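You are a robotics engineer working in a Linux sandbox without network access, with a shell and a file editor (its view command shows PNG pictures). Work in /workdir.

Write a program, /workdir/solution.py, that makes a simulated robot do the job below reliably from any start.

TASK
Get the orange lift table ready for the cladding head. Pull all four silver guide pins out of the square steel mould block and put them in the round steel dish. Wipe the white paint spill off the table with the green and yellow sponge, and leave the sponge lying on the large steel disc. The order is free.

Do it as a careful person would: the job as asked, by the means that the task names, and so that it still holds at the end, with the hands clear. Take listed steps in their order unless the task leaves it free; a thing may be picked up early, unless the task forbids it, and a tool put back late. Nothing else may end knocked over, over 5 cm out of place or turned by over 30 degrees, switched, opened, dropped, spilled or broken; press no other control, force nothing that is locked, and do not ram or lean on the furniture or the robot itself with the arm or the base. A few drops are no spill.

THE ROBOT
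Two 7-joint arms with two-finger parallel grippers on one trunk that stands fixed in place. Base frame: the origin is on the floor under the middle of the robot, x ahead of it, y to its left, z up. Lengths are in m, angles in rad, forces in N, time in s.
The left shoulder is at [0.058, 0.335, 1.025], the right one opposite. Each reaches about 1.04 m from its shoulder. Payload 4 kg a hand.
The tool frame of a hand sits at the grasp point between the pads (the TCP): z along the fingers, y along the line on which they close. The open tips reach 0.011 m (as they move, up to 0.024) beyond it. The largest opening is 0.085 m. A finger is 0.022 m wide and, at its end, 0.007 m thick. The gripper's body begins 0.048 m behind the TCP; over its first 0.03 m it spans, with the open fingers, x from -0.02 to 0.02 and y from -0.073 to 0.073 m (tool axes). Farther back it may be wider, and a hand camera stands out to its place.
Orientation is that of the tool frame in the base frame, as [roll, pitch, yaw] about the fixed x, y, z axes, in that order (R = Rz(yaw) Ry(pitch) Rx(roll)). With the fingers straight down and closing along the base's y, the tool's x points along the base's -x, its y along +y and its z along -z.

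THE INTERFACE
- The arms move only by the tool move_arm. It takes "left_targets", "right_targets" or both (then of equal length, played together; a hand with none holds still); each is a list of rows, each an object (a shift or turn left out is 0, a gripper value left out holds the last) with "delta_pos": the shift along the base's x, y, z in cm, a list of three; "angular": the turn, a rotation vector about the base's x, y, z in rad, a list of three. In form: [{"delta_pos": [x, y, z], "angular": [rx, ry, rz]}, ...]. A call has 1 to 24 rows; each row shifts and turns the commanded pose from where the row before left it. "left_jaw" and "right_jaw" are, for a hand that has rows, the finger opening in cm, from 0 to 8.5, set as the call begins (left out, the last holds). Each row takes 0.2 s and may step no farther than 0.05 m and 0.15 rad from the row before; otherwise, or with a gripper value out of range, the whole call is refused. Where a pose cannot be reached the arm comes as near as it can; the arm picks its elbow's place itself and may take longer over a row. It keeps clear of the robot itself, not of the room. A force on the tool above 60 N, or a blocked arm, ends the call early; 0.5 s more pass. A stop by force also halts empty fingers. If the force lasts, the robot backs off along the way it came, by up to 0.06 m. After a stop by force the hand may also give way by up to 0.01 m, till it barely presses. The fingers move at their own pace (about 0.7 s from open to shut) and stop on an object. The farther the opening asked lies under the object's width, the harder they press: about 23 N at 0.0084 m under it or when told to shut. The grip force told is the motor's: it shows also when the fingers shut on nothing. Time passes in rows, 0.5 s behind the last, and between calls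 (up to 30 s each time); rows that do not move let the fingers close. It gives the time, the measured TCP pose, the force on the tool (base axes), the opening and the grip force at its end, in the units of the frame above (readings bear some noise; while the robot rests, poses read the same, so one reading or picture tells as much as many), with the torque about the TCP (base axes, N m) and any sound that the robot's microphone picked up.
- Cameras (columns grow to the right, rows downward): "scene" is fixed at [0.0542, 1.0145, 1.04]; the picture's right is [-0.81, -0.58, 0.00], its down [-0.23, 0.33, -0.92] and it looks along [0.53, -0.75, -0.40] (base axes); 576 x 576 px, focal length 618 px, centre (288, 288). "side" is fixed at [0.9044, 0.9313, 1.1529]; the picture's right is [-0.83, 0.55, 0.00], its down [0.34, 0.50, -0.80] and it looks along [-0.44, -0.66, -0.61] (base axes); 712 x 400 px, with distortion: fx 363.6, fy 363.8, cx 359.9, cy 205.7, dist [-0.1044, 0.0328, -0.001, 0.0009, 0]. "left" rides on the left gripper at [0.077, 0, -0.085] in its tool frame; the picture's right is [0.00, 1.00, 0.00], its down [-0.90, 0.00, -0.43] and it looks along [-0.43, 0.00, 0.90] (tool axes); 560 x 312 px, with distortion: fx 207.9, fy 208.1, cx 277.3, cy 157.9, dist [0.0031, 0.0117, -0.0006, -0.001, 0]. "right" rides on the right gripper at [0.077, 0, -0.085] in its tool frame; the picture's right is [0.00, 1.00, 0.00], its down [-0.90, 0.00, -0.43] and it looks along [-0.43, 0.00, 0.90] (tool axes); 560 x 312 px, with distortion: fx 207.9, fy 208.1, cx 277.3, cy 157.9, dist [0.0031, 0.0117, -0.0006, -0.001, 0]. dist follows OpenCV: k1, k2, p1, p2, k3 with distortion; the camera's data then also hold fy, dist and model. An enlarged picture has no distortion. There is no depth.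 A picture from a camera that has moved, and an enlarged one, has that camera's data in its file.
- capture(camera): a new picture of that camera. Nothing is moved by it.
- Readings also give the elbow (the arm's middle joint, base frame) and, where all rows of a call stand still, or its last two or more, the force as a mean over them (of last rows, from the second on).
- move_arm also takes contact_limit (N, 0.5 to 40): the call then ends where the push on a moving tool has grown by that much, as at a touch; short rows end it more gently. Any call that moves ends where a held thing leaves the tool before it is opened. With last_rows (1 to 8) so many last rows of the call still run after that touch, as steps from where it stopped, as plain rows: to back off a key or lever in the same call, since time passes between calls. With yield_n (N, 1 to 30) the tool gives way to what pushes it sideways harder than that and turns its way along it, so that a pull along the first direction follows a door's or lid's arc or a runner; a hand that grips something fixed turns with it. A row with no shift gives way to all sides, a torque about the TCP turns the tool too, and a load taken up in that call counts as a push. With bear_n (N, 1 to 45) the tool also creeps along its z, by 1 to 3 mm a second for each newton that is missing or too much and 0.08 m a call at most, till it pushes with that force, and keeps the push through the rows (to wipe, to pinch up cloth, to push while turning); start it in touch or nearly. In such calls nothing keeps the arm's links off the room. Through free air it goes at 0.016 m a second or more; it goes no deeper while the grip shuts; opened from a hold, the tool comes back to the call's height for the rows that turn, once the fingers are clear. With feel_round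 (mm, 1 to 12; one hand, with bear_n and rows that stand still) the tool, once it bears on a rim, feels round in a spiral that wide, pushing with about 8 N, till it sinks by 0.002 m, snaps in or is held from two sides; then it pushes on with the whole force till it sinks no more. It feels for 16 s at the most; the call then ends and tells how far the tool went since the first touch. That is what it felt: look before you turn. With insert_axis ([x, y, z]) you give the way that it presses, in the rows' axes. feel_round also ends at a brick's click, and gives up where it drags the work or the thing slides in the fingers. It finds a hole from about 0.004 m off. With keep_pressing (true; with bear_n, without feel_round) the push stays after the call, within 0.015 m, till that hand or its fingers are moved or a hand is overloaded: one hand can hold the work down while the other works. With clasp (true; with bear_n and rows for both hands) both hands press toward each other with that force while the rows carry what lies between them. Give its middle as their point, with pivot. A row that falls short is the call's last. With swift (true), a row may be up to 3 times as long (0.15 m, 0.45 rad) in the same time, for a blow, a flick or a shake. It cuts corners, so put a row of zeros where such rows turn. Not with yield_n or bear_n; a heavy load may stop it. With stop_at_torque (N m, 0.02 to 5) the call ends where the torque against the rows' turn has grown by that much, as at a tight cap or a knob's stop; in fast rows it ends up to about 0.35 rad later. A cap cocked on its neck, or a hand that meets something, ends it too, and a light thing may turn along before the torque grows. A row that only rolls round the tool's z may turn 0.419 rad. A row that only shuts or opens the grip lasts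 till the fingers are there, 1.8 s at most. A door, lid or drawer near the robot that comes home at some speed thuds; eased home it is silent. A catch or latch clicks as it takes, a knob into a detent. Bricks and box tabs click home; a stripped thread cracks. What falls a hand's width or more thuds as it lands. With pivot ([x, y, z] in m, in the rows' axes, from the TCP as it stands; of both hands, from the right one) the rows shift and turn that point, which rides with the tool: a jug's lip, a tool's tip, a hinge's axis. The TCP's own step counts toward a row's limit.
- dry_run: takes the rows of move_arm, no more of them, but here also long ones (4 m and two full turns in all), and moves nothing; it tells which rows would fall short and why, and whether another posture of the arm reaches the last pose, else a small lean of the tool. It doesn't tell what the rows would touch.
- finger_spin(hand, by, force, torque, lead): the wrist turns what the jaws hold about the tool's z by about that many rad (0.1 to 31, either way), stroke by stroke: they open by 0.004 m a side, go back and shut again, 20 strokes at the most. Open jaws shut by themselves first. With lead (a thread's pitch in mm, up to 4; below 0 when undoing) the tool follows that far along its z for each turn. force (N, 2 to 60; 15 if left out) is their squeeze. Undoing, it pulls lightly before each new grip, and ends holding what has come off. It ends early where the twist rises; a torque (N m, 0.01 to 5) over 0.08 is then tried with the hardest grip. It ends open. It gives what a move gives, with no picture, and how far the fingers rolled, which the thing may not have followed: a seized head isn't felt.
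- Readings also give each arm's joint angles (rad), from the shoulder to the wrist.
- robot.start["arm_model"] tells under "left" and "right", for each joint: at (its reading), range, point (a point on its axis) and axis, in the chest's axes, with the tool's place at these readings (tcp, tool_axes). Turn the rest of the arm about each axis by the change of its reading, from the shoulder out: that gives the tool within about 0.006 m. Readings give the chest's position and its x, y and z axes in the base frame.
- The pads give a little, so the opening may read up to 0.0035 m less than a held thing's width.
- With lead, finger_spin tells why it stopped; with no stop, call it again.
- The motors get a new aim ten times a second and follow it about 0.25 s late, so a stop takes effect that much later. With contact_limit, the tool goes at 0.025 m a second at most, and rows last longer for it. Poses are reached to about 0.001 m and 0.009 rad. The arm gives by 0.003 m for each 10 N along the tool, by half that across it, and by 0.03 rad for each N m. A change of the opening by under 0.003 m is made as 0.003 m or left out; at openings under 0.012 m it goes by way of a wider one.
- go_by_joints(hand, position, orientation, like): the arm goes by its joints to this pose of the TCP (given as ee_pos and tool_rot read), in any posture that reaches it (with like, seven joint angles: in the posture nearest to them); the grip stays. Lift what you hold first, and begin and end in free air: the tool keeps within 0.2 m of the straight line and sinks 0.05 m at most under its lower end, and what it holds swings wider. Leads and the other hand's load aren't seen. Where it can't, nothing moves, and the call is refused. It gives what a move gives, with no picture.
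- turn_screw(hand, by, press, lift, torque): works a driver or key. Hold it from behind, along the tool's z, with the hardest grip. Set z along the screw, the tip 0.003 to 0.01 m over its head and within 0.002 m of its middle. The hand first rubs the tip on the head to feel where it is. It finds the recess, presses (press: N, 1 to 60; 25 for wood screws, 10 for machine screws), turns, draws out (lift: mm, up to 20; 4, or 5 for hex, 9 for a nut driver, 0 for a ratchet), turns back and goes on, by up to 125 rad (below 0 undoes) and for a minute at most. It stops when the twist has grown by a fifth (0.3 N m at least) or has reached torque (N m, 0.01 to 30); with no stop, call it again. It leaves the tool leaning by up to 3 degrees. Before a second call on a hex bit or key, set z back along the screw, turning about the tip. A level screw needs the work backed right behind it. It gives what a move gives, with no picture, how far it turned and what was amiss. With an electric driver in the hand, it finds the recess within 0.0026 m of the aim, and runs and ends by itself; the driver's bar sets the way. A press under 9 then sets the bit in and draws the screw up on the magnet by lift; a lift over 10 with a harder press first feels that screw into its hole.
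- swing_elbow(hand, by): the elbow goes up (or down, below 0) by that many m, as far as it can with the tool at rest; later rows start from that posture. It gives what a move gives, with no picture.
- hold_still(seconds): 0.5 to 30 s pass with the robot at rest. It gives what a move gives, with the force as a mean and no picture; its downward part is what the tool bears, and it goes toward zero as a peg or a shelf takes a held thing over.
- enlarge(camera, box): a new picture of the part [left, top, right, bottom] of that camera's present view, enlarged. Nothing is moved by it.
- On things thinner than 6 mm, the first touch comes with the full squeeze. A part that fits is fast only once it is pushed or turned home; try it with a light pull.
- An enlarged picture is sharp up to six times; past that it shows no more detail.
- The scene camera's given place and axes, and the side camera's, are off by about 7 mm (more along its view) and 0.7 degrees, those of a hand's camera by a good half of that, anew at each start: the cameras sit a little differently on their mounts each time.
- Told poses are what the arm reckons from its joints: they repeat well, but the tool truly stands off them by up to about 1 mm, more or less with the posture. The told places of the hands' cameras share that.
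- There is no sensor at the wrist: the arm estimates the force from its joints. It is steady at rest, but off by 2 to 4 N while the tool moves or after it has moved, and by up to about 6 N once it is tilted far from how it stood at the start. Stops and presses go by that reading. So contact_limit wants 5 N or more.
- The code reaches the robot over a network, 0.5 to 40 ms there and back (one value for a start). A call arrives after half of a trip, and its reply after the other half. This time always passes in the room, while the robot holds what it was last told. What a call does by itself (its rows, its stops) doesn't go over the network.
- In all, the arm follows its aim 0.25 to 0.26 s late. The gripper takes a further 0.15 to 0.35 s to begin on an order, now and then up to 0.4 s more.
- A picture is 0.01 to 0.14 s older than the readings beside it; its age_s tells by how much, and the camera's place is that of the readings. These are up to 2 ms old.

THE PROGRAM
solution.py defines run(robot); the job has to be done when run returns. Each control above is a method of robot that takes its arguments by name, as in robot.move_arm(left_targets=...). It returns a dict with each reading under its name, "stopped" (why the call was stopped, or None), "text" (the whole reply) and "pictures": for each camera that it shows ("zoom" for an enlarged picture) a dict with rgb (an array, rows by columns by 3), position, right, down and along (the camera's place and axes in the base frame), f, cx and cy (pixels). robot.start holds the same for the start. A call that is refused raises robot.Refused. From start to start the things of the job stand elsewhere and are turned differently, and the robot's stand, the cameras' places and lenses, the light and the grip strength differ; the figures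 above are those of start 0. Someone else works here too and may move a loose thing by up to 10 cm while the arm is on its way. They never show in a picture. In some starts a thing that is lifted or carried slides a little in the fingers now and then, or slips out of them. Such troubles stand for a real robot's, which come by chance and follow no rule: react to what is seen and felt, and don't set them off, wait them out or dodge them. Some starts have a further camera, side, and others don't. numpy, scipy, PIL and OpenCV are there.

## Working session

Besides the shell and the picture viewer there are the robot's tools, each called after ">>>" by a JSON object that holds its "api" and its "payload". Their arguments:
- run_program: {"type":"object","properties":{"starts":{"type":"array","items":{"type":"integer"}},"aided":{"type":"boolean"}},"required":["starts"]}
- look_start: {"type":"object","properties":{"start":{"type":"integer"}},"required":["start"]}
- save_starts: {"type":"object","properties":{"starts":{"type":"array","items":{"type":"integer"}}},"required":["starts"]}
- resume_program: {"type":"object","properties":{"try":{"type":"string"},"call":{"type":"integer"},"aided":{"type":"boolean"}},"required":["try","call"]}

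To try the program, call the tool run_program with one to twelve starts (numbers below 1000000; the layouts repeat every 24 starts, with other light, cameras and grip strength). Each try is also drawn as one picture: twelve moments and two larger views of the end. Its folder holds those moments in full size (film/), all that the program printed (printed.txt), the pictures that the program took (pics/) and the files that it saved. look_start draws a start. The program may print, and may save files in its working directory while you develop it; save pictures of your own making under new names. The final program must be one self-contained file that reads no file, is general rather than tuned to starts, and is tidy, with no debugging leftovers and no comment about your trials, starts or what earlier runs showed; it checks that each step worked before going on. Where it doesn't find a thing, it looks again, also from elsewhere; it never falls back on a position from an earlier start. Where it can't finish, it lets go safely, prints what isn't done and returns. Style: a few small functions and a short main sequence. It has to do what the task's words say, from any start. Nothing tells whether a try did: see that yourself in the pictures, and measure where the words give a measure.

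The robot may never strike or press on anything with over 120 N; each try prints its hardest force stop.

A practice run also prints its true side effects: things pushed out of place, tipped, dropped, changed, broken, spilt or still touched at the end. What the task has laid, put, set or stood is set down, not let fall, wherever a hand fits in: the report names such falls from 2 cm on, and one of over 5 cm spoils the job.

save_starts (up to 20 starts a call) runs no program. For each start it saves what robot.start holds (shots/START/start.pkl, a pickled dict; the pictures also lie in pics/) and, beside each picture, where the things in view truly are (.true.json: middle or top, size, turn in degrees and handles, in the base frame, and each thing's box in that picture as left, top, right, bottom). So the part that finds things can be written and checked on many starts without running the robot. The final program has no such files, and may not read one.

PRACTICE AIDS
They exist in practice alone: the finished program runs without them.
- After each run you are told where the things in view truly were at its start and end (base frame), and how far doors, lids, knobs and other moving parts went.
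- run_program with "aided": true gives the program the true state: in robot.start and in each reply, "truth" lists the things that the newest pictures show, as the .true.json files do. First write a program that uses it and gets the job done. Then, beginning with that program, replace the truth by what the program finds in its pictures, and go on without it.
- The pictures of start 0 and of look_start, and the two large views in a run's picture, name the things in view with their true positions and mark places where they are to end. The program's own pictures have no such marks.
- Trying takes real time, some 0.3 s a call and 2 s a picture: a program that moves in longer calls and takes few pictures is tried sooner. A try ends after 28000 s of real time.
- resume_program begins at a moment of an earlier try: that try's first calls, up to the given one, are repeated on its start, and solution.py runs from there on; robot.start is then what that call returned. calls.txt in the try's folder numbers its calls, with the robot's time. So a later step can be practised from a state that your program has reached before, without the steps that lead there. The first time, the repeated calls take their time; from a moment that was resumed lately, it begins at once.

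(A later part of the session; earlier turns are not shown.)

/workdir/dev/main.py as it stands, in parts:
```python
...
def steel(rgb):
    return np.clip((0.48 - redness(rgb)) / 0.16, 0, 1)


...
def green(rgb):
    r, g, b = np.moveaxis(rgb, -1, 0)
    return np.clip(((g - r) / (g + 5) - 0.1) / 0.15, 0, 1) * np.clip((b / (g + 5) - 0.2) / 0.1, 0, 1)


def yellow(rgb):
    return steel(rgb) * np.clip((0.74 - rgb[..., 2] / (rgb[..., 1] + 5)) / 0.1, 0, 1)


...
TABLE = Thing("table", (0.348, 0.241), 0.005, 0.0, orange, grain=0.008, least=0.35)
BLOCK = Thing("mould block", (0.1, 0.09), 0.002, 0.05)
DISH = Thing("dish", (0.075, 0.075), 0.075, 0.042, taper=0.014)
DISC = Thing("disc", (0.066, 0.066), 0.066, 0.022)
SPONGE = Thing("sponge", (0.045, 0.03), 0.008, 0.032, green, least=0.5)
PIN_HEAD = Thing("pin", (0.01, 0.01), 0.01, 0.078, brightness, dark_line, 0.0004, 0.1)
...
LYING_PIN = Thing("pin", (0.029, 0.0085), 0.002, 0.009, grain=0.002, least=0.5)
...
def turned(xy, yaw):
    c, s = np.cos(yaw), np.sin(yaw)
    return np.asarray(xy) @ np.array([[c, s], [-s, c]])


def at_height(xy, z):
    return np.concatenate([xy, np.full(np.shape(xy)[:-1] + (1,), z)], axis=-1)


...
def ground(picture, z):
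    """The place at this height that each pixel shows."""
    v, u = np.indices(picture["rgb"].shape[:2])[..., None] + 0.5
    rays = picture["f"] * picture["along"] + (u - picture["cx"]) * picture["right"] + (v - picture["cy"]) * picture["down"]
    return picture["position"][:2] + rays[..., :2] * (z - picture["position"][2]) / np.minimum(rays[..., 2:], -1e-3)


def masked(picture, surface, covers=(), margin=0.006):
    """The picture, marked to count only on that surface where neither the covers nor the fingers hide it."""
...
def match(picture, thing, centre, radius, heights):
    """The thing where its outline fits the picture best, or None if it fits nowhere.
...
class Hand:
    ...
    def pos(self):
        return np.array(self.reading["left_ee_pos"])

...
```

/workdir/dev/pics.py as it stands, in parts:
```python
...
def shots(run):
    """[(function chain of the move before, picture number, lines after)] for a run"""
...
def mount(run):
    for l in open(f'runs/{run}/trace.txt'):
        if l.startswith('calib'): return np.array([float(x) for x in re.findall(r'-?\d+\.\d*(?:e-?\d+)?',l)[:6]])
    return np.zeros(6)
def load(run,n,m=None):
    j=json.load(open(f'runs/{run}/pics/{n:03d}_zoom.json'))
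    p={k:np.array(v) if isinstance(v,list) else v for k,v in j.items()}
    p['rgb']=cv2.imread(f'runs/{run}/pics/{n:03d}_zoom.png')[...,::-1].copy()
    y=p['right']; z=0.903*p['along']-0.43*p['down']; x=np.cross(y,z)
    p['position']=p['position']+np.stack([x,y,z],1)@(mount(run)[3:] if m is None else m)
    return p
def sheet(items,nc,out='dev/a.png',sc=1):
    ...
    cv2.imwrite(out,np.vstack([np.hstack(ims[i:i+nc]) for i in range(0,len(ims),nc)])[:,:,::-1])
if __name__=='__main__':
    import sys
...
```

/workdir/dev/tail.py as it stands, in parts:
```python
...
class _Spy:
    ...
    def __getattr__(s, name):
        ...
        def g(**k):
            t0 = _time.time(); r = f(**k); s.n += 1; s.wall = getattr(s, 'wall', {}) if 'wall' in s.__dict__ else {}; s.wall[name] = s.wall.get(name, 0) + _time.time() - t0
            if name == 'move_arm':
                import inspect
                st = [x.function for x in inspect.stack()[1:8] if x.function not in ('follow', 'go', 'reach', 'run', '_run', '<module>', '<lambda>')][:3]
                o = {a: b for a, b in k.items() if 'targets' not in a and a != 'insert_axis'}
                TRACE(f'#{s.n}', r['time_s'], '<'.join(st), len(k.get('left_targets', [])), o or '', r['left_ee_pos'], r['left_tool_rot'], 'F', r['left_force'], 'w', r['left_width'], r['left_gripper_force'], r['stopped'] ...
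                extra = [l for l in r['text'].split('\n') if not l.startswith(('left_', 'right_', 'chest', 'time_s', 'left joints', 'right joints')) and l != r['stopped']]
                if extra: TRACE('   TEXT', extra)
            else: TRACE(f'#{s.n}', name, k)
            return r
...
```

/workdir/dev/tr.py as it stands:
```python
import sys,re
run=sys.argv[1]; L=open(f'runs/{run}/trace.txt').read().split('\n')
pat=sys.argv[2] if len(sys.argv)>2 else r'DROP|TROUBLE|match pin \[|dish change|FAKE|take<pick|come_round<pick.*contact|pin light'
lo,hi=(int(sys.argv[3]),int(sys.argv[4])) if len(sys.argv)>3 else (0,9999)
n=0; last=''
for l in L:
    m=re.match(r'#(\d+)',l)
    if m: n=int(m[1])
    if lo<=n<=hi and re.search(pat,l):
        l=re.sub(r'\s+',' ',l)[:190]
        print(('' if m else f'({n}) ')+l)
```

```bash
cd /workdir && python - <<'E'
import sys,glob; sys.path.insert(0,'dev')
from pics import *
import builtins; builtins.TRACE=lambda *a:None
from main import *
cases=[(121,[.542,.283,.594]),(121,[.818,.348,.525]),(124,[.441,.23,.525]),(128,[.717,.189,.586]),(132,[.474,.395,.525]),(135,[.524,.167,.525]),(136,[.583,.452,.525]),(136,[.509,.123,.525]),(140,[.531,.337,.525]),(140,[.424,.235,.524])]
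it=[]
for s,P in cases:
    r=f'016_start{s}'; S=shots(r); best=[]
    for fn,n,after in S[len(S)//2:]:
        p=load(r,n); d=np.array(P)-p['position']; z=d@p['along']
        u,v=p['cx']+p['f']*(d@p['right'])/z,p['cy']+p['f']*(d@p['down'])/z
        if 60<u<500 and 40<v<270: best.append((p['f']/z*(-d[2]/np.linalg.norm(d))**4+n*1e-3,n,u,v,p,p['f']/z))
    _,n,u,v,p,sc=max(best,key=lambda b:b[0])
    k=2000/sc
    M=np.array([[k,0,170-k*u],[0,k,170-k*v]]); it.append((f'{s}:{n} {P}',cv2.warpAffine(p['rgb'],M,(340,340),flags=cv2.INTER_CUBIC)))
sheet(it,5)
E
for s in 121 124; do echo == $s; python dev/tr.py 016_start$s 'DROP|TROUBLE|take<pick|come_round<pick.*contact|did not arrive' 0 200 | cut -c1-170; done
```

```text
== 121
(32) DROP hole [0.4953 0.2329 0.6488] [([0.606, 0.348, 0.564], 0), ([0.41, 0.276, 0.525], 87), ([0.707, 0.257, 0.564], 0), ([0.603, 0.141, 0.564], 0)]
(32) TROUBLE move_pin let go over the hole
#47 95.5 follow2<come_round<pick_up_pin 24 {'contact_limit': 12} [0.4089, 0.2744, 0.5403] [-3.138, -0.003, -0.445] F [1.8, -1.3, 2.5] w 0.045 0.1 
(71) DROP way [0.5463 0.134 0.6615] [([0.606, 0.348, 0.564], 0), ([0.429, 0.157, 0.538], 87), ([0.707, 0.257, 0.564], 0), ([0.554, 0.129, 0.525], 87)]
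(71) TROUBLE move_pin let go on the way
#86 159.9 follow2<come_round<pick_up_pin 24 {'contact_limit': 12} [0.5478, 0.1216, 0.5402] [3.136, 0.0, -2.157] F [-0.3, -1.3, 0.9] w 0.073 0.0 
(89) TROUBLE move_pin the pin did not come along
#105 196.1 follow2<come_round<pick_up_pin 24 {'contact_limit': 12} [0.5485, 0.1216, 0.5399] [-3.142, -0.004, -2.152] F [0.6, -0.5, 0.6] w 0.072 0.1 
(113) TROUBLE move_pin the pin had to be moved into the open first
#128 243.9 follow2<come_round<pick_up_pin 24 {'contact_limit': 12} [0.4107, 0.2886, 0.5413] [3.138, 0.0, -1.698] F [1.0, -1.0, 1.1] w 0.045 0.1 
(154) DROP way [0.5332 0.2583 0.6618] [([0.544, 0.281, 0.594], 0), ([0.429, 0.157, 0.539], 87), ([0.707, 0.257, 0.564], 0), ([0.395, 0.104, 0.538], 87)]
(154) TROUBLE move_pin let go on the way
#163 299.6 follow2<come_round<pick_up_pin 14 {'contact_limit': 12} [0.5304, 0.2985, 0.5906] [-3.14, 0.005, -1.051] F [0.7, -0.8, 0.7] w 0.046 0.0 
(165) TROUBLE move_pin the pin did not come along
#175 319.2 follow2<come_round<pick_up_pin 14 {'contact_limit': 12} [0.5192, 0.2806, 0.5909] [3.138, 0.003, 0.016] F [1.2, -0.6, 0.7] w 0.045 0.0 
(177) TROUBLE move_pin the pin did not come along
#187 338.6 follow2<come_round<pick_up_pin 14 {'contact_limit': 12} [0.5327, 0.3, 0.5909] [-3.14, -0.002, -1.15] F [1.2, -1.0, 2.1] w 0.045 0.0 
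(189) TROUBLE move_pin the pin did not come along
#199 358.6 follow2<come_round<pick_up_pin 14 {'contact_limit': 12} [0.5196, 0.2819, 0.5894] [3.138, 0.0, -0.002] F [1.6, -0.8, 0.4] w 0.045 0.1 
== 124
(33) DROP way [0.4319 0.2515 0.6659] [([0.571, 0.312, 0.564], 0), ([0.441, 0.23, 0.525], 87), ([0.672, 0.221, 0.564], 0), ([0.568, 0.105, 0.564], 0)]
(33) TROUBLE move_pin let go on the way
(56) TROUBLE move_pin the pin did not come along
(75) TROUBLE move_pin there is no way to get the hand there
(98) TROUBLE move_pin the pin did not come along
(117) TROUBLE move_pin there is no way to get the hand there
(128) DROP way [0.4349 0.2886 0.6687] [([0.408, 0.272, 0.539], 87), ([0.441, 0.23, 0.525], 87), ([0.672, 0.221, 0.564], 0), ([0.568, 0.105, 0.564], 0)]
(128) TROUBLE move_pin let go on the way
(146) TROUBLE move_pin there is no way to get the hand there
(164) TROUBLE move_pin there is no way to get the hand there
(178) TROUBLE move_pin there is no way to get the hand there
(192) TROUBLE move_pin there is no way to get the hand thereTraceback (most recent call last):
  File "<stdin>", line 13, in <module>
ValueError: max() iterable argument is empty
```

View /workdir/dev/a.png

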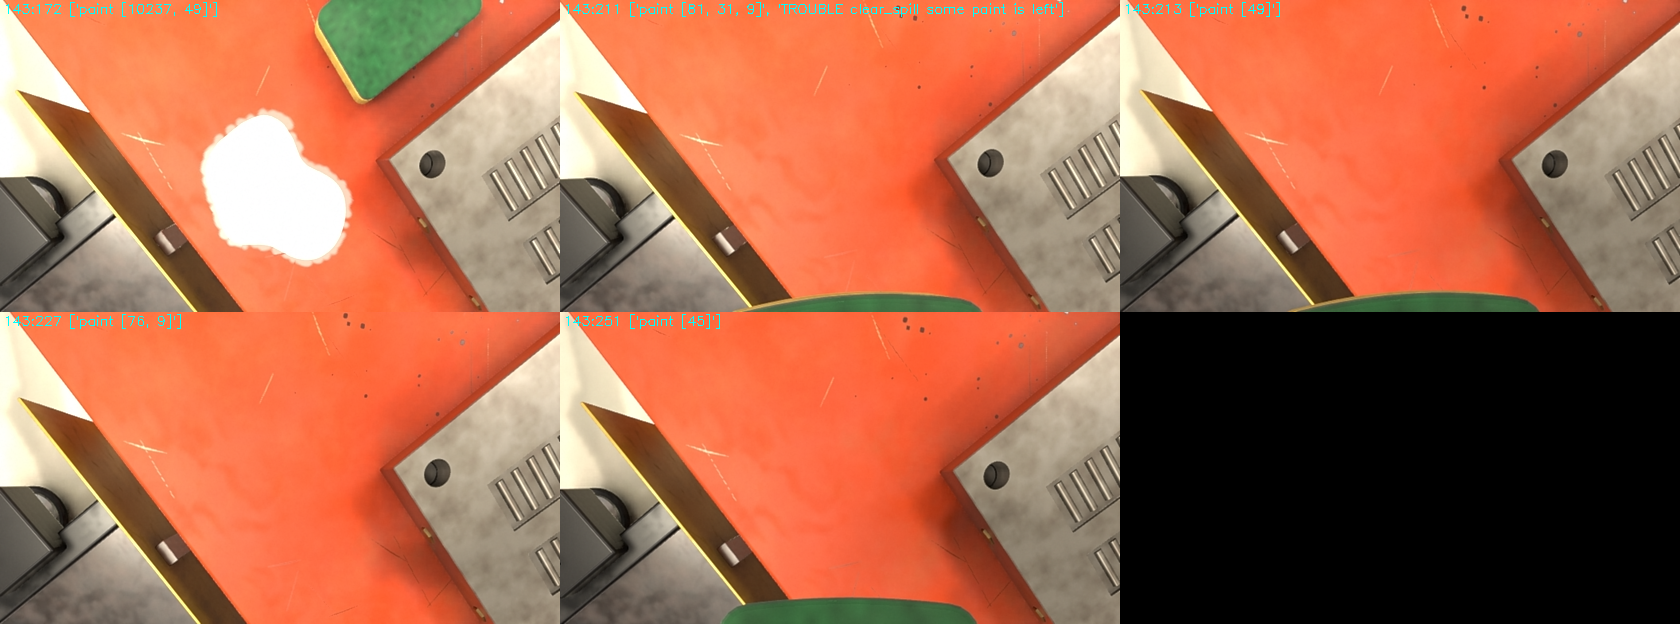

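```bash
cd /workdir && cat > dev/crop.py <<'E'
import sys,glob; sys.path.insert(0,'dev')
from pics import *
def crop(r,P,part=0.4,size=300,scale=1800):
    nums=sorted(int(f.split('/')[-1][:3]) for f in glob.glob(f'runs/{r}/pics/*_zoom.png')); best=[]
    for n in nums[int(len(nums)*part):]:
        p=load(r,n); d=np.array(P)-p['position']; z=d@p['along']
        u,v=p['cx']+p['f']*(d@p['right'])/z,p['cy']+p['f']*(d@p['down'])/z
        if 40<u<520 and 30<v<280: best.append((p['f']/z*(-d[2]/np.linalg.norm(d))**4+n*1e-3,n,u,v,p,p['f']/z))
    if not best: return ('none',np.zeros((size,size,3)))
    _,n,u,v,p,sc=max(best,key=lambda b:b[0]); k=scale/sc
    M=np.array([[k,0,size/2-k*u],[0,k,size/2-k*v]])
    return (f'{r[-3:]}:{n} {P}',cv2.warpAffine(p['rgb'],M,(size,size),flags=cv2.INTER_CUBIC))
E
python - <<'E'
import sys; sys.path.insert(0,'/workdir/dev')
import os; os.chdir('/workdir')
from crop import *
cases=[(121,[.542,.283,.594]),(121,[.818,.348,.525]),(124,[.441,.23,.525]),(128,[.717,.189,.586]),(132,[.474,.395,.525]),(135,[.524,.167,.525]),(136,[.583,.452,.525]),(136,[.509,.123,.525]),(140,[.531,.337,.525]),(140,[.424,.235,.524])]
sheet([crop(f'016_start{s}',P) for s,P in cases],5)
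E
```

```text
(no output)
```

View /workdir/dev/a.png

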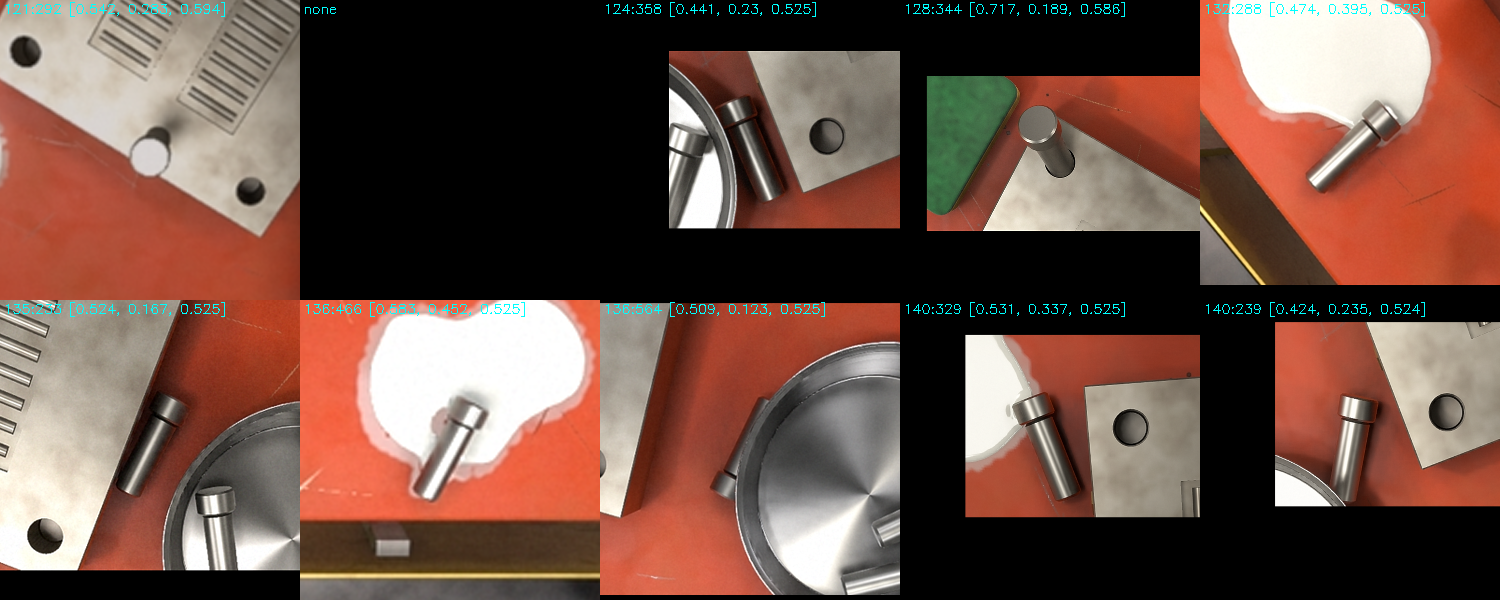

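```bash
cd /workdir && python dev/tr.py 016_start121 . 84 90 | cut -c1-185; python dev/tr.py 016_start121 'take2|jaw<' 106 108 | cut -c1-185;  echo; python dev/tr.py 016_start124 'match pin|follow2<come|take|TROUBLE' 40 56 | cut -c1-185; echo; grep -B3 -m1 'did not arrive' runs/016_start124/trace.txt | cut -c1-250;  grep -B3 -m1 'did not arrive' runs/016_start135/trace.txt | cut -c1-250; echo;  python dev/tr.py 016_start128 'DROP|match pin 4|pin light' 100 165 | cut -c1-185; python dev/tr.py 016_start136 'take|TROUBLE|match pin 3|light' 95 125 | cut -c1-185
```

```text
#84 150.8 jaw<come_round<pick_up_pin 2 {'left_jaw': 7.199999999999999} [0.5015, 0.1489, 0.753] [-3.141, -0.211, -0.396] F [0.6, 0.0, 1.2] w 0.073 0.0 
#85 154.5 follow2<travel<come_round 16 [0.5486, 0.1207, 0.659] [3.138, 0.0, -2.157] F [0.9, -1.4, 0.4] w 0.073 0.1 
#86 159.9 follow2<come_round<pick_up_pin 24 {'contact_limit': 12} [0.5478, 0.1216, 0.5402] [3.136, 0.0, -2.157] F [-0.3, -1.3, 0.9] w 0.073 0.0 
#87 161.9 jaw<take<take2 2 {'left_jaw': 0.0} [0.5484, 0.1214, 0.541] [3.142, 0.004, -2.156] F [0.8, -0.6, -0.4] w 0.058 37.7 
#88 163.4 follow2<take<take2 9 {'contact_limit': 30} [0.5483, 0.1209, 0.5643] [-3.14, 0.004, -2.156] F [0.9, -0.1, -1.5] w 0.048 0.0 stopped in row 6 (left hand): the held thing left th
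#89 164.9 jaw<take<take2 2 {'left_jaw': 7.199999999999999} [0.5483, 0.1212, 0.5643] [-3.14, 0.004, -2.156] F [1.0, -0.7, -1.7] w 0.072 0.0 
(89) TROUBLE move_pin the pin did not come along
#90 166.5 follow2<rise<free_hand 5 [0.5476, 0.1213, 0.6585] [-3.138, 0.003, -2.156] F [2.4, -0.4, -2.1] w 0.072 0.0 
#106 198.1 jaw<take<take2 2 {'left_jaw': 0.0} [0.5484, 0.1216, 0.54] [-3.142, -0.004, -2.152] F [0.7, -0.2, 0.7] w 0.058 37.7 
#107 200.4 follow2<take<take2 9 {'contact_limit': 30} [0.548, 0.1222, 0.5797] [-3.142, -0.004, -2.152] F [2.3, -1.2, -2.1] w 0.058 37.0 

(43) match pin [0.4387 0.2085 0.5244 0.9802] 0.381 0.388
(45) match pin [ 0.5243 0.3657 0.5244 -0.0144] 0.417 0.407
(47) match pin [0.6444 0.3744 0.5244 0.3027] 0.06 0.057
(49) match pin [0.4421 0.2287 0.5244 0.7811] 0.563 0.508
(51) match pin [0.4419 0.2287 0.5244 0.77 ] 0.567 0.489
(51) match pin [0.4287 0.2198 0.5734 0. ] 0.622 0.602
#54 105.3 follow2<come_round<pull_pin 17 {'contact_limit': 12} [0.4251, 0.228, 0.5785] [-3.141, -0.524, -1.1] F [1.2, 0.1, 0.5] w 0.05 0.1 
#55 106.8 jaw<take<take2 2 {'left_jaw': 0.0} [0.4253, 0.2274, 0.5787] [-3.141, -0.524, -1.1] F [1.5, -1.4, 1.3] w 0.0 15.5 
#56 108.1 jaw<take<take2 2 {'left_jaw': 3.0} [0.4249, 0.2283, 0.5786] [-3.141, -0.524, -1.1] F [0.9, 0.4, 0.0] w 0.03 0.2 
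(56) TROUBLE move_pin the pin did not come along

match pin [0.4322 0.2068 0.5244 1.2679] 0.422 0.416
#313 515.4 follow2<travel<look 8  [0.5708, 0.3755, 1.0026] [-3.136, -0.195, -0.771] F [-0.3, 0.0, -0.4] w 0.03 0.0  
   TEXT ['left hand out of reach, approached as far as the arm can: row 4 (row 4: joint 6, 7 at its end (1 is at the shoulder); short by 0.035 m and 0.017 rad)']
TROUBLE move_pin the hand did not arrive
#52 105.3 jaw<take<take2 2 {'left_jaw': 3.0} [0.6547, 0.5471, 0.5616] [-3.12, -0.007, 1.377] F [-0.3, -1.1, 4.1] w 0.03 0.2  
TROUBLE move_pin the pin did not come along
#53 106.8 follow2<rise<free_hand 5  [0.6526, 0.5419, 0.6391] [-3.14, 0.0, 1.369] F [0.4, -0.8, 0.0] w 0.03 0.0  
TROUBLE move_pin the hand did not arrive

(107) DROP hole [0.5973 0.0768 0.6552] [([0.383, 0.204, 0.538], 87), ([0.421, 0.23, 0.539], 87), ([0.707, 0.186, 0.564], 0), ([0.543, -0.043, 0.525], 87)]
(109) pin light 0.455
(109) pin light 0.511
(111) pin light 0.491
(111) pin light 0.573
(139) match pin 4 [0.7092 0.1851 0.5917 0. ] 0.41 0.377
(139) pin light 0.024
(147) DROP hole [0.6983 0.1867 0.6467] [([0.383, 0.203, 0.538], 87), ([0.424, 0.232, 0.538], 87), ([0.717, 0.189, 0.586], 26), ([0.388, 0.227, 0.539], 87)]
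(150) match pin 4 [0.7098 0.1872 0.5917 0. ] 0.191 0.185
(150) pin light 0.207
(150) match pin 4 [0.7103 0.1873 0.6157 0. ] 0.164 0.162
(150) pin light 0.274
(152) match pin 4 [0.7115 0.1842 0.5917 0. ] 0.176 0.172
(152) pin light 0.148
(152) match pin 4 [0.7116 0.1883 0.6157 0. ] 0.154 0.15
(152) pin light 0.254
#95 167.3 follow2<take<take2 9 {'contact_limit': 30} [0.6337, 0.3136, 0.6308] [3.138, -0.522, -0.035] F [0.6, -1.0, 1.1] w 0.0 22.0 stopped in row 8 (left hand): the held thing left the
#96 168.6 jaw<take<take2 2 {'left_jaw': 3.0} [0.6337, 0.3136, 0.6308] [3.138, -0.522, -0.033] F [1.1, -0.9, 1.3] w 0.03 0.1 
(96) TROUBLE move_pin the pin 3 did not come along
(99) match pin 3 [0.6421 0.3142 0.5921 0. ] 0.464 0.449
(99) pin light 0.027
#103 179.1 jaw<take<take2 2 {'left_jaw': 0.0} [0.6339, 0.314, 0.5977] [3.138, -0.518, -0.031] F [0.8, -0.5, 0.9] w 0.021 26.9 
#104 181.4 follow2<take<take2 9 {'contact_limit': 30} [0.6341, 0.3141, 0.6372] [3.138, -0.518, -0.031] F [1.1, 0.6, -0.2] w 0.021 27.0 
#105 182.2 follow2<take2<pull_pin 1 [0.6337, 0.313, 0.6561] [3.138, -0.517, -0.033] F [0.3, -0.1, 0.2] w 0.021 26.6 
#106 183.5 jaw<take2<pull_pin 2 {'left_jaw': 4.0} [0.6339, 0.3129, 0.6562] [3.138, -0.518, -0.033] F [0.2, -0.1, 1.0] w 0.04 0.2 
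#107 184.8 jaw<report<take2 2 {'left_jaw': 4.5} [0.6339, 0.3129, 0.6562] [3.138, -0.518, -0.033] F [0.1, 0.0, 1.1] w 0.045 0.1 
(107) TROUBLE move_pin let go over the hole
(109) match pin 3 [0.6436 0.3154 0.5921 0. ] 0.153 0.151
(109) pin light 0.484
(109) match pin 3 [0.6442 0.3154 0.6161 0. ] 0.133 0.131
(109) pin light 0.527
(111) match pin 3 [0.6435 0.3159 0.5921 0. ] 0.153 0.144
(111) pin light 0.497
(111) match pin 3 [0.644 0.316 0.6161 0. ] 0.131 0.129
(111) pin light 0.545
```

```bash
cd /workdir && python dev/tr.py 016_start135 . 33 56 | grep -v enlarge| cut -c1-230 | tail -22; grep -n 'TEXT' runs/016_*/trace.txt | grep -v thud | cut -c1-220 | awk '!s[substr($0,1,24)]++'; cat dev/st.py
```

```text
(41) match sponge [0.6119 0.5492 0.5459 2.9239] 0.499 0.466
#42 83.7 follow2<travel<look 1 [0.5931, 0.3288, 1.0639] [-3.138, -0.209, -0.782] F [-0.2, -1.1, -0.2] w 0.045 0.0 
(43) match pin [0.5559 0.3941 0.5229 3.0957] 0.397 0.396
#44 87.1 follow2<travel<look 8 [0.6256, 0.5412, 0.899] [3.138, -0.161, -0.785] F [0.1, -0.8, 1.6] w 0.045 0.1 
(45) match pin [0.6163 0.5281 0.5229 2.9327] 0.819 0.814
#46 90.9 follow2<travel<look 10 [0.5624, 0.5096, 0.7534] [-3.14, -0.213, 0.335] F [-0.5, -0.4, 0.8] w 0.045 0.1 
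(47) match pin [0.6527 0.5429 0.5229 1.3744] 0.769 0.754
(47) match pin [0.6037 0.5341 0.5719 0. ] 0.681 0.662
#48 92.5 jaw<come_round<pick_up_pin 2 {'left_jaw': 4.5} [0.5623, 0.5095, 0.753] [-3.138, -0.211, 0.332] F [-0.2, -0.5, 0.4] w 0.045 0.0 
#49 95.0 follow2<travel<come_round 10 [0.6522, 0.5423, 0.6587] [3.138, 0.003, 1.38] F [-0.8, -0.6, 0.5] w 0.045 0.1 
#50 100.3 follow2<come_round<pick_up_pin 24 {'contact_limit': 12} [0.6557, 0.5436, 0.55] [-3.134, -0.007, 1.37] F [-1.7, -1.1, 11.9] w 0.046 2.9 
#51 102.0 jaw<take<take2 2 {'left_jaw': 0.0} [0.6533, 0.5445, 0.5513] [-3.131, -0.002, 1.374] F [-5.5, -0.6, 16.8] w 0.005 39.8 
#52 105.3 jaw<take<take2 2 {'left_jaw': 3.0} [0.6547, 0.5471, 0.5616] [-3.12, -0.007, 1.377] F [-0.3, -1.1, 4.1] w 0.03 0.2 
(52) TROUBLE move_pin the pin did not come along
#53 106.8 follow2<rise<free_hand 5 [0.6526, 0.5419, 0.6391] [-3.14, 0.0, 1.369] F [0.4, -0.8, 0.0] w 0.03 0.0 
(53) TROUBLE move_pin the hand did not arrive
#54 107.5 follow2<rise<travel 1 [0.6525, 0.5419, 0.6579] [-3.138, 0.0, 1.369] F [-0.1, -0.1, -0.8] w 0.03 0.1 
#55 110.8 follow2<travel<look 14 [0.4473, 0.2439, 0.8237] [-3.136, -0.216, -0.229] F [-0.5, 0.0, -0.5] w 0.03 0.1 
(56) match pin 1 [0.5017 0.2299 0.5919 0. ] 0.156 0.153
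(56) pin light 0.479
(56) match pin 1 [0.5016 0.2297 0.6159 0. ] 0.135 0.132
(56) pin light 0.503
runs/016_start124/trace.txt:588:   TEXT ['left hand out of reach, approached as far as the arm can: row 4 (row 4: joint 6, 7 at its end (1 is at the shoulder); short by 0.035 m and 0.017 rad)']
runs/016_start135/trace.txt:394:   TEXT ['left hand out of reach, approached as far as the arm can: row 6 (row 6: joint 7 at its end (1 is at the shoulder); short by 0.003 m and 0.052 rad)']
import sys; sys.path.insert(0,'dev')
import builtins; builtins.TRACE=lambda *a: None
from main import *
import pics as P, re
items=[]
for run in sys.argv[3:]:
    k=0; prev=None
    for fn,n,after in P.shots(run):
        ms=[a for a in after if a.startswith('match pin [')]
        if not ms: continue
        vs=[(np.array([float(x) for x in re.search(r'\[(.*?)\]',a)[1].split()]),float(a.split()[-2])) for a in ms]
        v,sc=max(vs,key=lambda x:x[1])
        if sc<0.3 or (prev is not None and np.linalg.norm(prev-v[:2])<0.002) or 'overviews' in fn: continue
        prev=v[:2]
        p=P.load(run,n); xy=v[:2]+grid(0.07,0.0006)
        a=np.nan_to_num(np.stack([sample(p,p['rgb'][...,c].astype('f4'),at_height(xy,v[2])) for c in range(3)],-1)).astype('u1').copy()
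        e=[(turned([d,0],v[3])/0.0006+116).astype(int) for d in (-0.029,0.029)]
        cv2.line(a,tuple(map(int,e[0])),tuple(map(int,e[1])),(0,255,0),1)
        items.append((f'{run[9:]}:{n} z{v[2]:.3f} '+' '.join(f'{s:.2f}' for _,s in vs),a)); k+=1
        if k>=int(sys.argv[2]): break
P.sheet(items,int(sys.argv[1]))
```

```bash
cd /workdir && sed -n 575,590p runs/016_start124/trace.txt | cut -c1-200; sed -n 388,396p runs/016_start135/trace.txt | cut -c1-200; python - <<'E'
import pickle,glob
d=pickle.load(open(sorted(glob.glob('/workdir/shots/*/start.pkl'))[0],'rb'))
m=d['arm_model']['left']
print(m.keys() if isinstance(m,dict) else m)
for j in m['joints']: print(j['range'])
E
tail -3 runs/016_start124/calls.txt | cut -c1-300; grep -c . runs/016_start124/calls.txt
```

```text
#308 enlarge {'camera': 'left', 'box': [168, 0, 386, 192]}
match mould block [0.5707 0.2082 0.5654 0.8431] 0.875 0.844
match pin [0.6115 0.2256 0.5744 2.4084] 0.065 0.059
#309 509.4 follow2<travel<look 7  [0.5594, 0.296, 1.0658] [3.138, -0.22, -0.773] F [0.6, 0.1, 0.5] w 0.03 0.0  
#310 enlarge {'camera': 'left', 'box': [129, 0, 425, 239]}
match dish [0.3946 0.2895 0.5574 0.    ] 0.665 0.655
match disc [0.7995 0.3296 0.5374 0.    ] 0.909 0.873
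match sponge [0.6211 0.5254 0.5392 1.9155] 0.93 0.854
match sponge [0.6204 0.5225 0.5474 1.925 ] 0.939 0.88
#311 513.0 follow2<travel<look 1  [0.5596, 0.297, 1.0661] [3.141, -0.209, -0.78] F [0.7, -0.2, 0.7] w 0.03 0.0  
#312 enlarge {'camera': 'left', 'box': [129, 0, 425, 239]}
match pin [0.4322 0.2068 0.5244 1.2679] 0.422 0.416
#313 515.4 follow2<travel<look 8  [0.5708, 0.3755, 1.0026] [-3.136, -0.195, -0.771] F [-0.3, 0.0, -0.4] w 0.03 0.0  
   TEXT ['left hand out of reach, approached as far as the arm can: row 4 (row 4: joint 6, 7 at its end (1 is at the shoulder); short by 0.035 m and 0.017 rad)']
TROUBLE move_pin the hand did not arrive
#314 517.9 follow2<travel<look 9  [0.4128, 0.2129, 0.8239] [-3.14, -0.213, -0.331] F [0.9, -0.8, -0.1] w 0.03 0.0  
#212 enlarge {'camera': 'left', 'box': [251, 81, 303, 135]}
match pin 4 [0.7117 0.2593 0.5919 0.    ] 0.155 0.15
pin light 0.525
match pin 4 [0.7125 0.2598 0.6159 0.    ] 0.14 0.136
pin light 0.603
#213 368.9 follow2<travel<look 7  [0.6615, 0.2286, 0.8213] [-3.138, -0.218, 0.51] F [-0.1, -0.1, 1.1] w 0.045 0.1  
   TEXT ['left hand out of reach, approached as far as the arm can: row 6 (row 6: joint 7 at its end (1 is at the shoulder); short by 0.003 m and 0.052 rad)']
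#214 enlarge {'camera': 'left', 'box': [251, 81, 303, 135]}
match pin 4 [0.7106 0.26   0.5919 0.    ] 0.151 0.149
dict_keys(['at', 'range', 'point', 'axis', 'slides', 'tcp', 'tool_axes'])
389 623.7 s enlarge
390 626.3 s move_arm
391 626.3 s capture
391Traceback (most recent call last):
  File "<stdin>", line 5, in <module>
KeyError: 'joints'
```

```bash
cd /workdir && python - <<'E'
import pickle,glob
import numpy as np
d=pickle.load(open(sorted(glob.glob('/workdir/shots/*/start.pkl'))[0],'rb'))
m=d['arm_model']['left']
for k in ('at','range','point','axis','tcp'): print(k,np.round(m[k],3).tolist())
E
python dev/tr.py 016_start124 'follow2' 270 312 | cut -c1-120; ls dev
```

```text
at [-0.482, 0.701, 0.24, 1.632, -0.208, 0.833, -2.333]
range [[-3.054, 3.054], [-2.199, 2.199], [-3.054, 3.054], [0.035, 2.531], [-3.054, 3.054], [-2.042, 2.042], [-3.054, 3.054]]
point [[0.06, 0.33, -0.128], [0.058, 0.335, 0.0], [0.175, 0.403, 0.161], [0.299, 0.461, 0.321], [0.409, 0.568, 0.18], [0.464, 0.625, 0.108], [0.464, 0.625, -0.059]]
axis [[0.0, 0.0, -1.0], [-0.464, 0.886, 0.0], [0.571, 0.299, 0.764], [-0.612, 0.776, 0.153], [0.511, 0.536, -0.672], [-0.723, 0.691, 0.0], [0.001, 0.001, -1.0]]
tcp [0.464, 0.625, -0.201]
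#271 445.8 follow2<travel<look 7 [0.5082, 0.2234, 0.8702] [-3.14, -0.143, -0.246] F [0.7, -0.7, 0.2] w 0.03 0.1 
#273 449.1 follow2<travel<look 7 [0.5599, 0.2958, 1.0664] [3.14, -0.217, -0.784] F [0.8, -0.9, -0.4] w 0.03 0.0 
#275 452.7 follow2<travel<look 1 [0.56, 0.296, 1.0661] [3.138, -0.217, -0.782] F [0.6, -0.7, 0.1] w 0.03 0.0 
#277 455.9 follow2<travel<look 8 [0.5916, 0.5096, 0.8987] [-3.14, -0.154, -0.775] F [0.9, -1.6, 1.4] w 0.03 0.1 
#279 459.0 follow2<travel<look 7 [0.7636, 0.3392, 0.8991] [-3.138, -0.148, -0.773] F [-0.2, -0.2, 0.3] w 0.03 0.1 
#281 463.9 follow2<travel<look 12 [0.3622, 0.2486, 0.9036] [3.14, -0.113, -0.789] F [1.5, -0.8, 0.3] w 0.03 0.0 
#283 467.8 follow2<travel<look 5 [0.3871, 0.2442, 0.7557] [3.14, -0.21, -0.262] F [0.8, -0.6, -0.3] w 0.03 0.1 
#285 470.6 follow2<travel<look 3 [0.4127, 0.2132, 0.8239] [-3.142, -0.215, -0.328] F [0.1, 0.2, -0.6] w 0.03 0.1 
#287 472.6 follow2<travel<look 7 [0.4167, 0.1693, 0.8242] [3.142, -0.218, 0.466] F [0.8, -0.3, 0.3] w 0.03 0.1 
#289 475.4 follow2<travel<look 7 [0.5075, 0.2236, 0.8701] [3.142, -0.141, -0.241] F [-0.1, -1.7, -0.1] w 0.03 0.2 
#291 478.6 follow2<travel<look 7 [0.5594, 0.2961, 1.066] [-3.14, -0.214, -0.784] F [0.1, -0.9, -1.0] w 0.03 0.0 
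#293 482.2 follow2<travel<look 1 [0.5604, 0.2966, 1.0654] [3.138, -0.223, -0.771] F [0.0, -1.0, -0.4] w 0.03 0.1 
#295 486.3 follow2<travel<look 8 [0.5921, 0.5091, 0.9001] [-3.138, -0.153, -0.782] F [1.3, -1.5, -0.1] w 0.03 0.1 
#297 490.2 follow2<travel<look 7 [0.7633, 0.3401, 0.8993] [-3.14, -0.153, -0.782] F [-0.2, -0.5, 0.6] w 0.03 0.1 
#299 495.0 follow2<travel<look 12 [0.3616, 0.248, 0.9016] [3.14, -0.11, -0.78] F [0.6, -0.7, 0.2] w 0.03 0.1 
#301 498.8 follow2<travel<look 5 [0.3873, 0.2441, 0.7555] [3.141, -0.204, -0.265] F [0.6, -0.6, -0.8] w 0.03 0.0 
#303 502.0 follow2<travel<look 3 [0.4124, 0.2139, 0.8228] [-3.14, -0.218, -0.331] F [-0.1, -1.2, 0.4] w 0.03 0.1 
#305 504.0 follow2<travel<look 7 [0.4155, 0.1691, 0.8248] [3.138, -0.22, 0.477] F [-0.3, 0.4, 0.5] w 0.03 0.0 
#307 506.1 follow2<travel<look 7 [0.5087, 0.2235, 0.8709] [-3.14, -0.143, -0.253] F [0.7, -0.8, 0.6] w 0.03 0.1 
#309 509.4 follow2<travel<look 7 [0.5594, 0.296, 1.0658] [3.138, -0.22, -0.773] F [0.6, 0.1, 0.5] w 0.03 0.0 
#311 513.0 follow2<travel<look 1 [0.5596, 0.297, 1.0661] [3.141, -0.209, -0.78] F [0.7, -0.2, 0.7] w 0.03 0.0 
a.png
b.png
blockcases.pkl
crop.py
d11.py
e1.py
e2.py
e3.py
e4.py
geo.py
h1.py
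h2.py
h3.py
h4.py
h5.py
lib.py
m.py
m_left0.png
m_left1.png
m_right0.png
m_right1.png
m_scene0.png
m_scene1.png
main.py
main_v1.py
main_v2.py
main_v3.py
mk.sh
mont.py
p1.py
p2.py
p3.py
pics.py
show.py
st.py
stats.py
summ.py
t1.py
t2.py
t3.py
t4.py
t5.py
t6.py
t7.py
t8.py
t9.py
tail.py
tr.py
x1.py
x2.py
x3.py
x4.py
```

```bash
cd /workdir && cp solution.py dev/sol_keep.py && cat > solution.py <<'E'
def run(robot):
    def show(tag, r): print(tag, r['left_joint angles'], r['left_elbow'], r['left_ee_pos'], r['left_tool_rot'], r['stopped'])
    show('now', robot.start)
    r = robot.swing_elbow(hand='left', by=0.3); show('swung', r); print(r['text'][:300])
    r = robot.swing_elbow(hand='left', by=0.3); show('swung', r)
    r = robot.move_arm(left_targets=[dict(delta_pos=[0.4, 2.66, -2.07])] * 8); show('moved', r)
E
```

```text
(no output)
```

>>> {"api": "resume_program", "payload": {"try": "016_start124", "call": 311}}

```text
start 124: the program ran to its end; ended at 516 s after 3 calls; force stops 0; side effects: pin was dropped, not set down; pin was dropped, not set down; sponge was laid on the spill, not wiped over it; guide pin was let fall 9 cm into its place; guide pin was let fall 10 cm into its place; picture: runs/017_start124/film.png
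truly, at the start (base frame, m): guide pin middle [0.571, 0.312, 0.564], turned -135.0 degrees; steel parts dish middle [0.389, 0.293, 0.536], turned -140.0 degrees; guide pin middle [0.466, 0.196, 0.564], turned -135.0 degrees; guide pin middle [0.672, 0.221, 0.564], turned -135.0 degrees; guide pin middle [0.568, 0.105, 0.564], turned -135.0 degrees; sponge middle [0.621, 0.525, 0.531]; large steel disc middle [0.8, 0.33, 0.526], turned 36.0 degrees; mould block middle [0.569, 0.209, 0.54], turned -132.0 degrees; lift table top middle [0.599, 0.256, 0.507], slid to -0.0 (shut -0.16, open 0.16)
truly, at the end (base frame, m): guide pin middle [0.408, 0.26, 0.538], turned 95.0 degrees; steel parts dish middle [0.389, 0.293, 0.536], turned -139.0 degrees; guide pin middle [0.441, 0.23, 0.525], turned -48.0 degrees; guide pin middle [0.386, 0.286, 0.538], turned -93.0 degrees; guide pin middle [0.39, 0.307, 0.538], turned 103.0 degrees; sponge middle [0.621, 0.525, 0.531]; large steel disc middle [0.8, 0.33, 0.526], turned 36.0 degrees
truly, parts that move: lift table top slides from -160 (shut) to 160 (open) mm: -0 at the start, -0 to -0 on the way, -0 at the end; inner lift cross arm turns from -22 (shut) to 26 (open) degrees: -0 at the start, -0 to -0 on the way, -0 at the end; outer lift cross arm turns from -22 (shut) to 26 (open) degrees: -0 at the start, -0 to -0 on the way, -0 at the end; right screen wing turns from 0 (shut) to 47 (open) degrees: -0 at the start, -0 to -0 on the way, -0 at the end
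now [-0.686, 1.019, -1.876, 1.363, -2.068, -1.73, 3.065] [0.3259, 0.565, 1.2512] [0.5597, 0.2968, 1.066] [-3.141, -0.21, -0.78] None
swung [-0.686, 1.019, -1.876, 1.363, -2.068, -1.73, 3.065] [0.3261, 0.5651, 1.2499] [0.5599, 0.2971, 1.0658] [-3.141, -0.21, -0.78] None
time_s: 513.8
left_ee_pos: [0.5599, 0.2971, 1.0658]
left_tool_rot: [-3.141, -0.21, -0.78]
left_force: [0.5, -0.2, 0.7]
left_torque: [0.1, -0.03, 0.05]
left_width: 0.0299
left_gripper_force: 0.0
left_joint angles: [-0.686, 1.019, -1.876, 1.363, -2.068, -1.73, 3.065]
left_elbow: [0.3261, 0.5651, 1.249
swung [-0.686, 1.019, -1.876, 1.361, -2.068, -1.73, 3.065] [0.3261, 0.5651, 1.2499] [0.5599, 0.2971, 1.0659] [-3.141, -0.21, -0.78] None
moved [-0.688, 1.405, -2.253, 1.457, -1.667, -2.047, 3.061] [0.37, 0.605, 1.099] [0.5703, 0.3768, 1.0023] [-3.138, -0.215, -0.778] None
```

```bash
cd /workdir && cat > solution.py <<'E'
import numpy as np
def run(robot):
    def show(tag, r): print(tag, r['time_s'], r['left_joint angles'], r['left_elbow'], r['left_ee_pos'], r['left_tool_rot'], r['stopped'])
    r = robot.move_arm(left_targets=[dict(delta_pos=[-0.5, 0, -2.2])] * 10); show('down', r)
    r = robot.go_by_joints(hand='left', position=r['left_ee_pos'], orientation=r['left_tool_rot'], like=[-0.482, 0.7, 0.241, 1.632, -0.208, 0.833, -2.332]); show('joints', r)
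    print([l for l in r['text'].split('\n') if not l.startswith(('left_', 'right_', 'chest'))])
E
python - <<'E'
s=open('/workdir/dev/tail.py').read()
s=s.replace("r['left_gripper_force'], r['stopped']","r['left_gripper_force'], 'J', [round(j, 1) for j in r['left_joint angles']], r['stopped']")
open('/workdir/dev/tail.py','w').write(s)
E
```

```text
(no output)
```

>>> {"api": "resume_program", "payload": {"try": "016_start124", "call": 311}}

```text
start 124: the program ran to its end; ended at 524 s after 2 calls; force stops 0; side effects: pin was dropped, not set down; pin was dropped, not set down; sponge was laid on the spill, not wiped over it; guide pin was let fall 9 cm into its place; guide pin was let fall 10 cm into its place; picture: runs/018_start124/film.png
truly, at the start (base frame, m): guide pin middle [0.571, 0.312, 0.564], turned -135.0 degrees; steel parts dish middle [0.389, 0.293, 0.536], turned -140.0 degrees; guide pin middle [0.466, 0.196, 0.564], turned -135.0 degrees; guide pin middle [0.672, 0.221, 0.564], turned -135.0 degrees; guide pin middle [0.568, 0.105, 0.564], turned -135.0 degrees; sponge middle [0.621, 0.525, 0.531]; large steel disc middle [0.8, 0.33, 0.526], turned 36.0 degrees; mould block middle [0.569, 0.209, 0.54], turned -132.0 degrees; lift table top middle [0.599, 0.256, 0.507], slid to -0.0 (shut -0.16, open 0.16)
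truly, at the end (base frame, m): guide pin middle [0.408, 0.26, 0.538], turned 95.0 degrees; steel parts dish middle [0.389, 0.293, 0.536], turned -139.0 degrees; guide pin middle [0.441, 0.23, 0.525], turned -48.0 degrees; guide pin middle [0.386, 0.286, 0.538], turned -93.0 degrees; guide pin middle [0.39, 0.307, 0.538], turned 103.0 degrees; sponge middle [0.621, 0.525, 0.531]; large steel disc middle [0.8, 0.33, 0.526], turned 36.0 degrees; mould block middle [0.569, 0.209, 0.54], turned -132.0 degrees; lift table top middle [0.599, 0.256, 0.507], slid to -0.0 (shut -0.16, open 0.16)
truly, parts that move: lift table top slides from -160 (shut) to 160 (open) mm: -0 at the start, -0 to -0 on the way, -0 at the end
down 515.6 [-0.798, 1.307, -1.676, 1.923, -1.778, -1.379, 2.773] [0.334, 0.6281, 1.1399] [0.5095, 0.2964, 0.8452] [-3.141, -0.21, -0.78] None
joints 524.0 [-0.648, 0.728, -0.937, 1.932, 0.735, 0.674, 0.112] [0.275, 0.503, 1.343] [0.5088, 0.2962, 0.8449] [-3.14, -0.213, -0.783] None
['time_s: 524.0']
```

```bash
cd /workdir && cat > dev/ds.py <<'E'
"""Data set of search pictures with the cell's state and the true strays."""
import sys,glob,re,ast; sys.path.insert(0,'dev')
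import builtins; builtins.TRACE=lambda *a:None
from pics import *
from main import *
def state(r):
    L=open(f'runs/{r}/trace.txt').read().split('\n'); m=mount(r); level=m[2]-0.05
    def poses(name): return np.array([[*map(float,re.search(r'\[(.*?)\]',l)[1].split()),float(l.split()[-2])] for l in L if l.startswith(f'match {name} [')])
    def best(t,z):
        P=poses(t.name); P=P[np.abs(P[:,2]-z)<0.002] if t is SPONGE else P
        p=P[P[:,4].argmax()] if t is not TABLE else P[-1]
        return replace(t,pos=np.array([*p[:2],z]),yaw=p[3])
    block=best(BLOCK,m[2]); block.pos=m[:3]
    table=best(TABLE,level); things=[block]+[best(t,level+t.height) for t in (DISH,DISC,SPONGE)]
    corners=block.pos[:2]+turned(np.subtract(BLOCK.half,0.022)*list(product((1,-1),repeat=2)),block.yaw)
    pins=[replace(PIN_HEAD,pos=at_height(c,level+0.078)) for c in corners]
    return table,things,pins
def pictures(r):
    """(picture number, caller, lines after, true pin places as last told)"""
    L=open(f'runs/{r}/trace.txt').read().split('\n'); S=shots(r); out=[]; k=0; truth=[]; allt=[]
    for l in L:
        if l.startswith('DROP'):
            truth=ast.literal_eval(l[l.index('[('):]) if '[(' in l else []; allt+=[t for t in truth if t not in allt]
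        if ' enlarge ' in l:
            out.append((S[k][1],S[k][0],S[k][2],truth)); k+=1
    return out
E
cat > dev/h6.py <<'E'
import sys; sys.path.insert(0,'dev')
from ds import *
def grey(rgb):
    return steel(rgb)*(1-green(rgb))*(1-yellow(rgb))*np.clip((1.0-rgb[...,0]/np.percentile(rgb[...,0],70))/0.15,0,1)
def grey2(rgb):
    return steel(rgb)*(1-green(rgb))*np.clip((1.0-rgb[...,0]/np.percentile(rgb[...,0],70))/0.1,0,1)
def grey3(rgb):
    return steel(rgb)*(1-green(rgb))*(1-yellow(rgb))*np.clip((1.05-rgb[...,0]/np.percentile(rgb[...,0],70))/0.1,0,1)
def job(r):
    table,things,pins=state(r); out=[]; seen=set()
    for n,fn,after,truth in pictures(r):
        ms=[a for a in after if a.startswith('match pin [')]
        if not ms or any('mould' in a for a in after): continue
        strays=[np.array(t[0]) for t in truth if t[0][2]<0.53]
        p=load(r,n); key=(tuple(np.round(p['position']*30)),len(truth) and str(strays))
        if key in seen: continue
        seen.add(key)
        pic=masked(p,table,things+pins); res=[]
        for col in steel,grey,grey2,grey3:
            kind=replace(LYING_PIN,colour=col,least=-1); z=[table.pos[2]+0.009]
            t=[match(pic,kind,s,0.012,z).contrast for s in strays]
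            m2=pic['mask'].copy()
            for s in strays: m2&=np.linalg.norm(ground(p,z[0])-s[:2],axis=-1)>0.04
            res.append((t,match({**pic,'mask':m2},replace(kind,grain=0.003),table.pos,0.4,z)))
        out.append((r,n,round(p['f']/(p['position'][2]-0.52)),strays,res))
    return out
if __name__=='__main__':
    from multiprocessing import Pool
    import pickle
    with Pool(2) as P: R=sum(P.map(job,[x.split('/')[-1] for x in sorted(glob.glob('runs/016_*'))]),[])
    best={}
    for r,n,sc,strays,res in R:
        for i,s in enumerate(strays):
            k=(r[-3:],tuple(s[:2])); best.setdefault(k,[]).append([x[0][i] for x in res]+[sc])
    for k,v in best.items():
        v=np.array(v); far=v[v[:,4]<1200]
        print(k[0],np.array(k[1]),'far',np.round(far[:,:4].max(0),2) if len(far) else '', 'close',np.round(v[v[:,4]>=1200][:,:4].max(0),2) if (v[:,4]>=1200).any() else '')
    for j in range(4): print('false',sorted([(round(float(x[4][j][1].contrast),2),x[0][-3:],x[1],np.round(x[4][j][1].pos[:2],2).tolist()) for x in R])[::-1][:5])
E
time python dev/h6.py
```

```text
121 [0.41  0.276] far [0.71 0.48 0.5  0.53] close [0.7  0.53 0.55 0.55]
121 [0.554 0.129] far [0.86 0.86 0.86 0.86] close [0.7  0.57 0.69 0.58]
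124 [0.441 0.23 ] far [0.75 0.7  0.72 0.71] close [0.83 0.81 0.82 0.81]
124 [0.392 0.131] far [0.81 0.66 0.69 0.76] close [0.75 0.5  0.52 0.54]
128 [0.5  0.33] far [0.63 0.59 0.6  0.61] close [0.58 0.51 0.52 0.53]
128 [ 0.543 -0.043] far [0.59 0.56 0.58 0.57] close [0.73 0.62 0.63 0.64]
132 [0.474 0.395] far [0.51 0.62 0.65 0.56] close [0.42 0.5  0.51 0.52]
133 [ 0.676 -0.027] far [0.61 0.44 0.52 0.49] close [0.68 0.65 0.68 0.65]
135 [0.524 0.167] far [0.81 0.74 0.81 0.74] close [0.82 0.67 0.74 0.69]
136 [0.583 0.452] far [0.47 0.68 0.68 0.68] close [0. 0. 0. 0.]
136 [0.509 0.123] far [0.85 0.85 0.85 0.85] close [0.21 0.21 0.21 0.21]
140 [0.424 0.234] far [0.76 0.68 0.71 0.72] close [0.77 0.58 0.6  0.6 ]
140 [0.531 0.337] far [0.41 0.56 0.6  0.58] close [0.64 0.57 0.58 0.57]
false [(0.81, '140', 56, [0.51, 0.36]), (0.81, '135', 59, [0.6, 0.55]), (0.8, '121', 152, [0.41, 0.29]), (0.76, '135', 56, [0.6, 0.55]), (0.71, '135', 90, [0.48, 0.18])]
false [(0.69, '121', 152, [0.41, 0.29]), (0.53, '135', 87, [0.49, 0.17]), (0.38, '132', 53, [0.38, 0.17]), (0.32, '124', 248, [0.37, 0.23]), (0.28, '135', 54, [0.44, 0.18])]
false [(0.71, '121', 152, [0.41, 0.29]), (0.54, '135', 87, [0.49, 0.16]), (0.5, '132', 53, [0.38, 0.17]), (0.35, '135', 56, [0.59, 0.55]), (0.34, '124', 248, [0.38, 0.22])]
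false [(0.71, '121', 152, [0.41, 0.29]), (0.66, '132', 53, [0.38, 0.16]), (0.54, '135', 87, [0.49, 0.16]), (0.43, '135', 59, [0.58, 0.41]), (0.33, '135', 54, [0.44, 0.18])]
real	2m1.689s
user	3m48.201s
sys	0m5.447s
```

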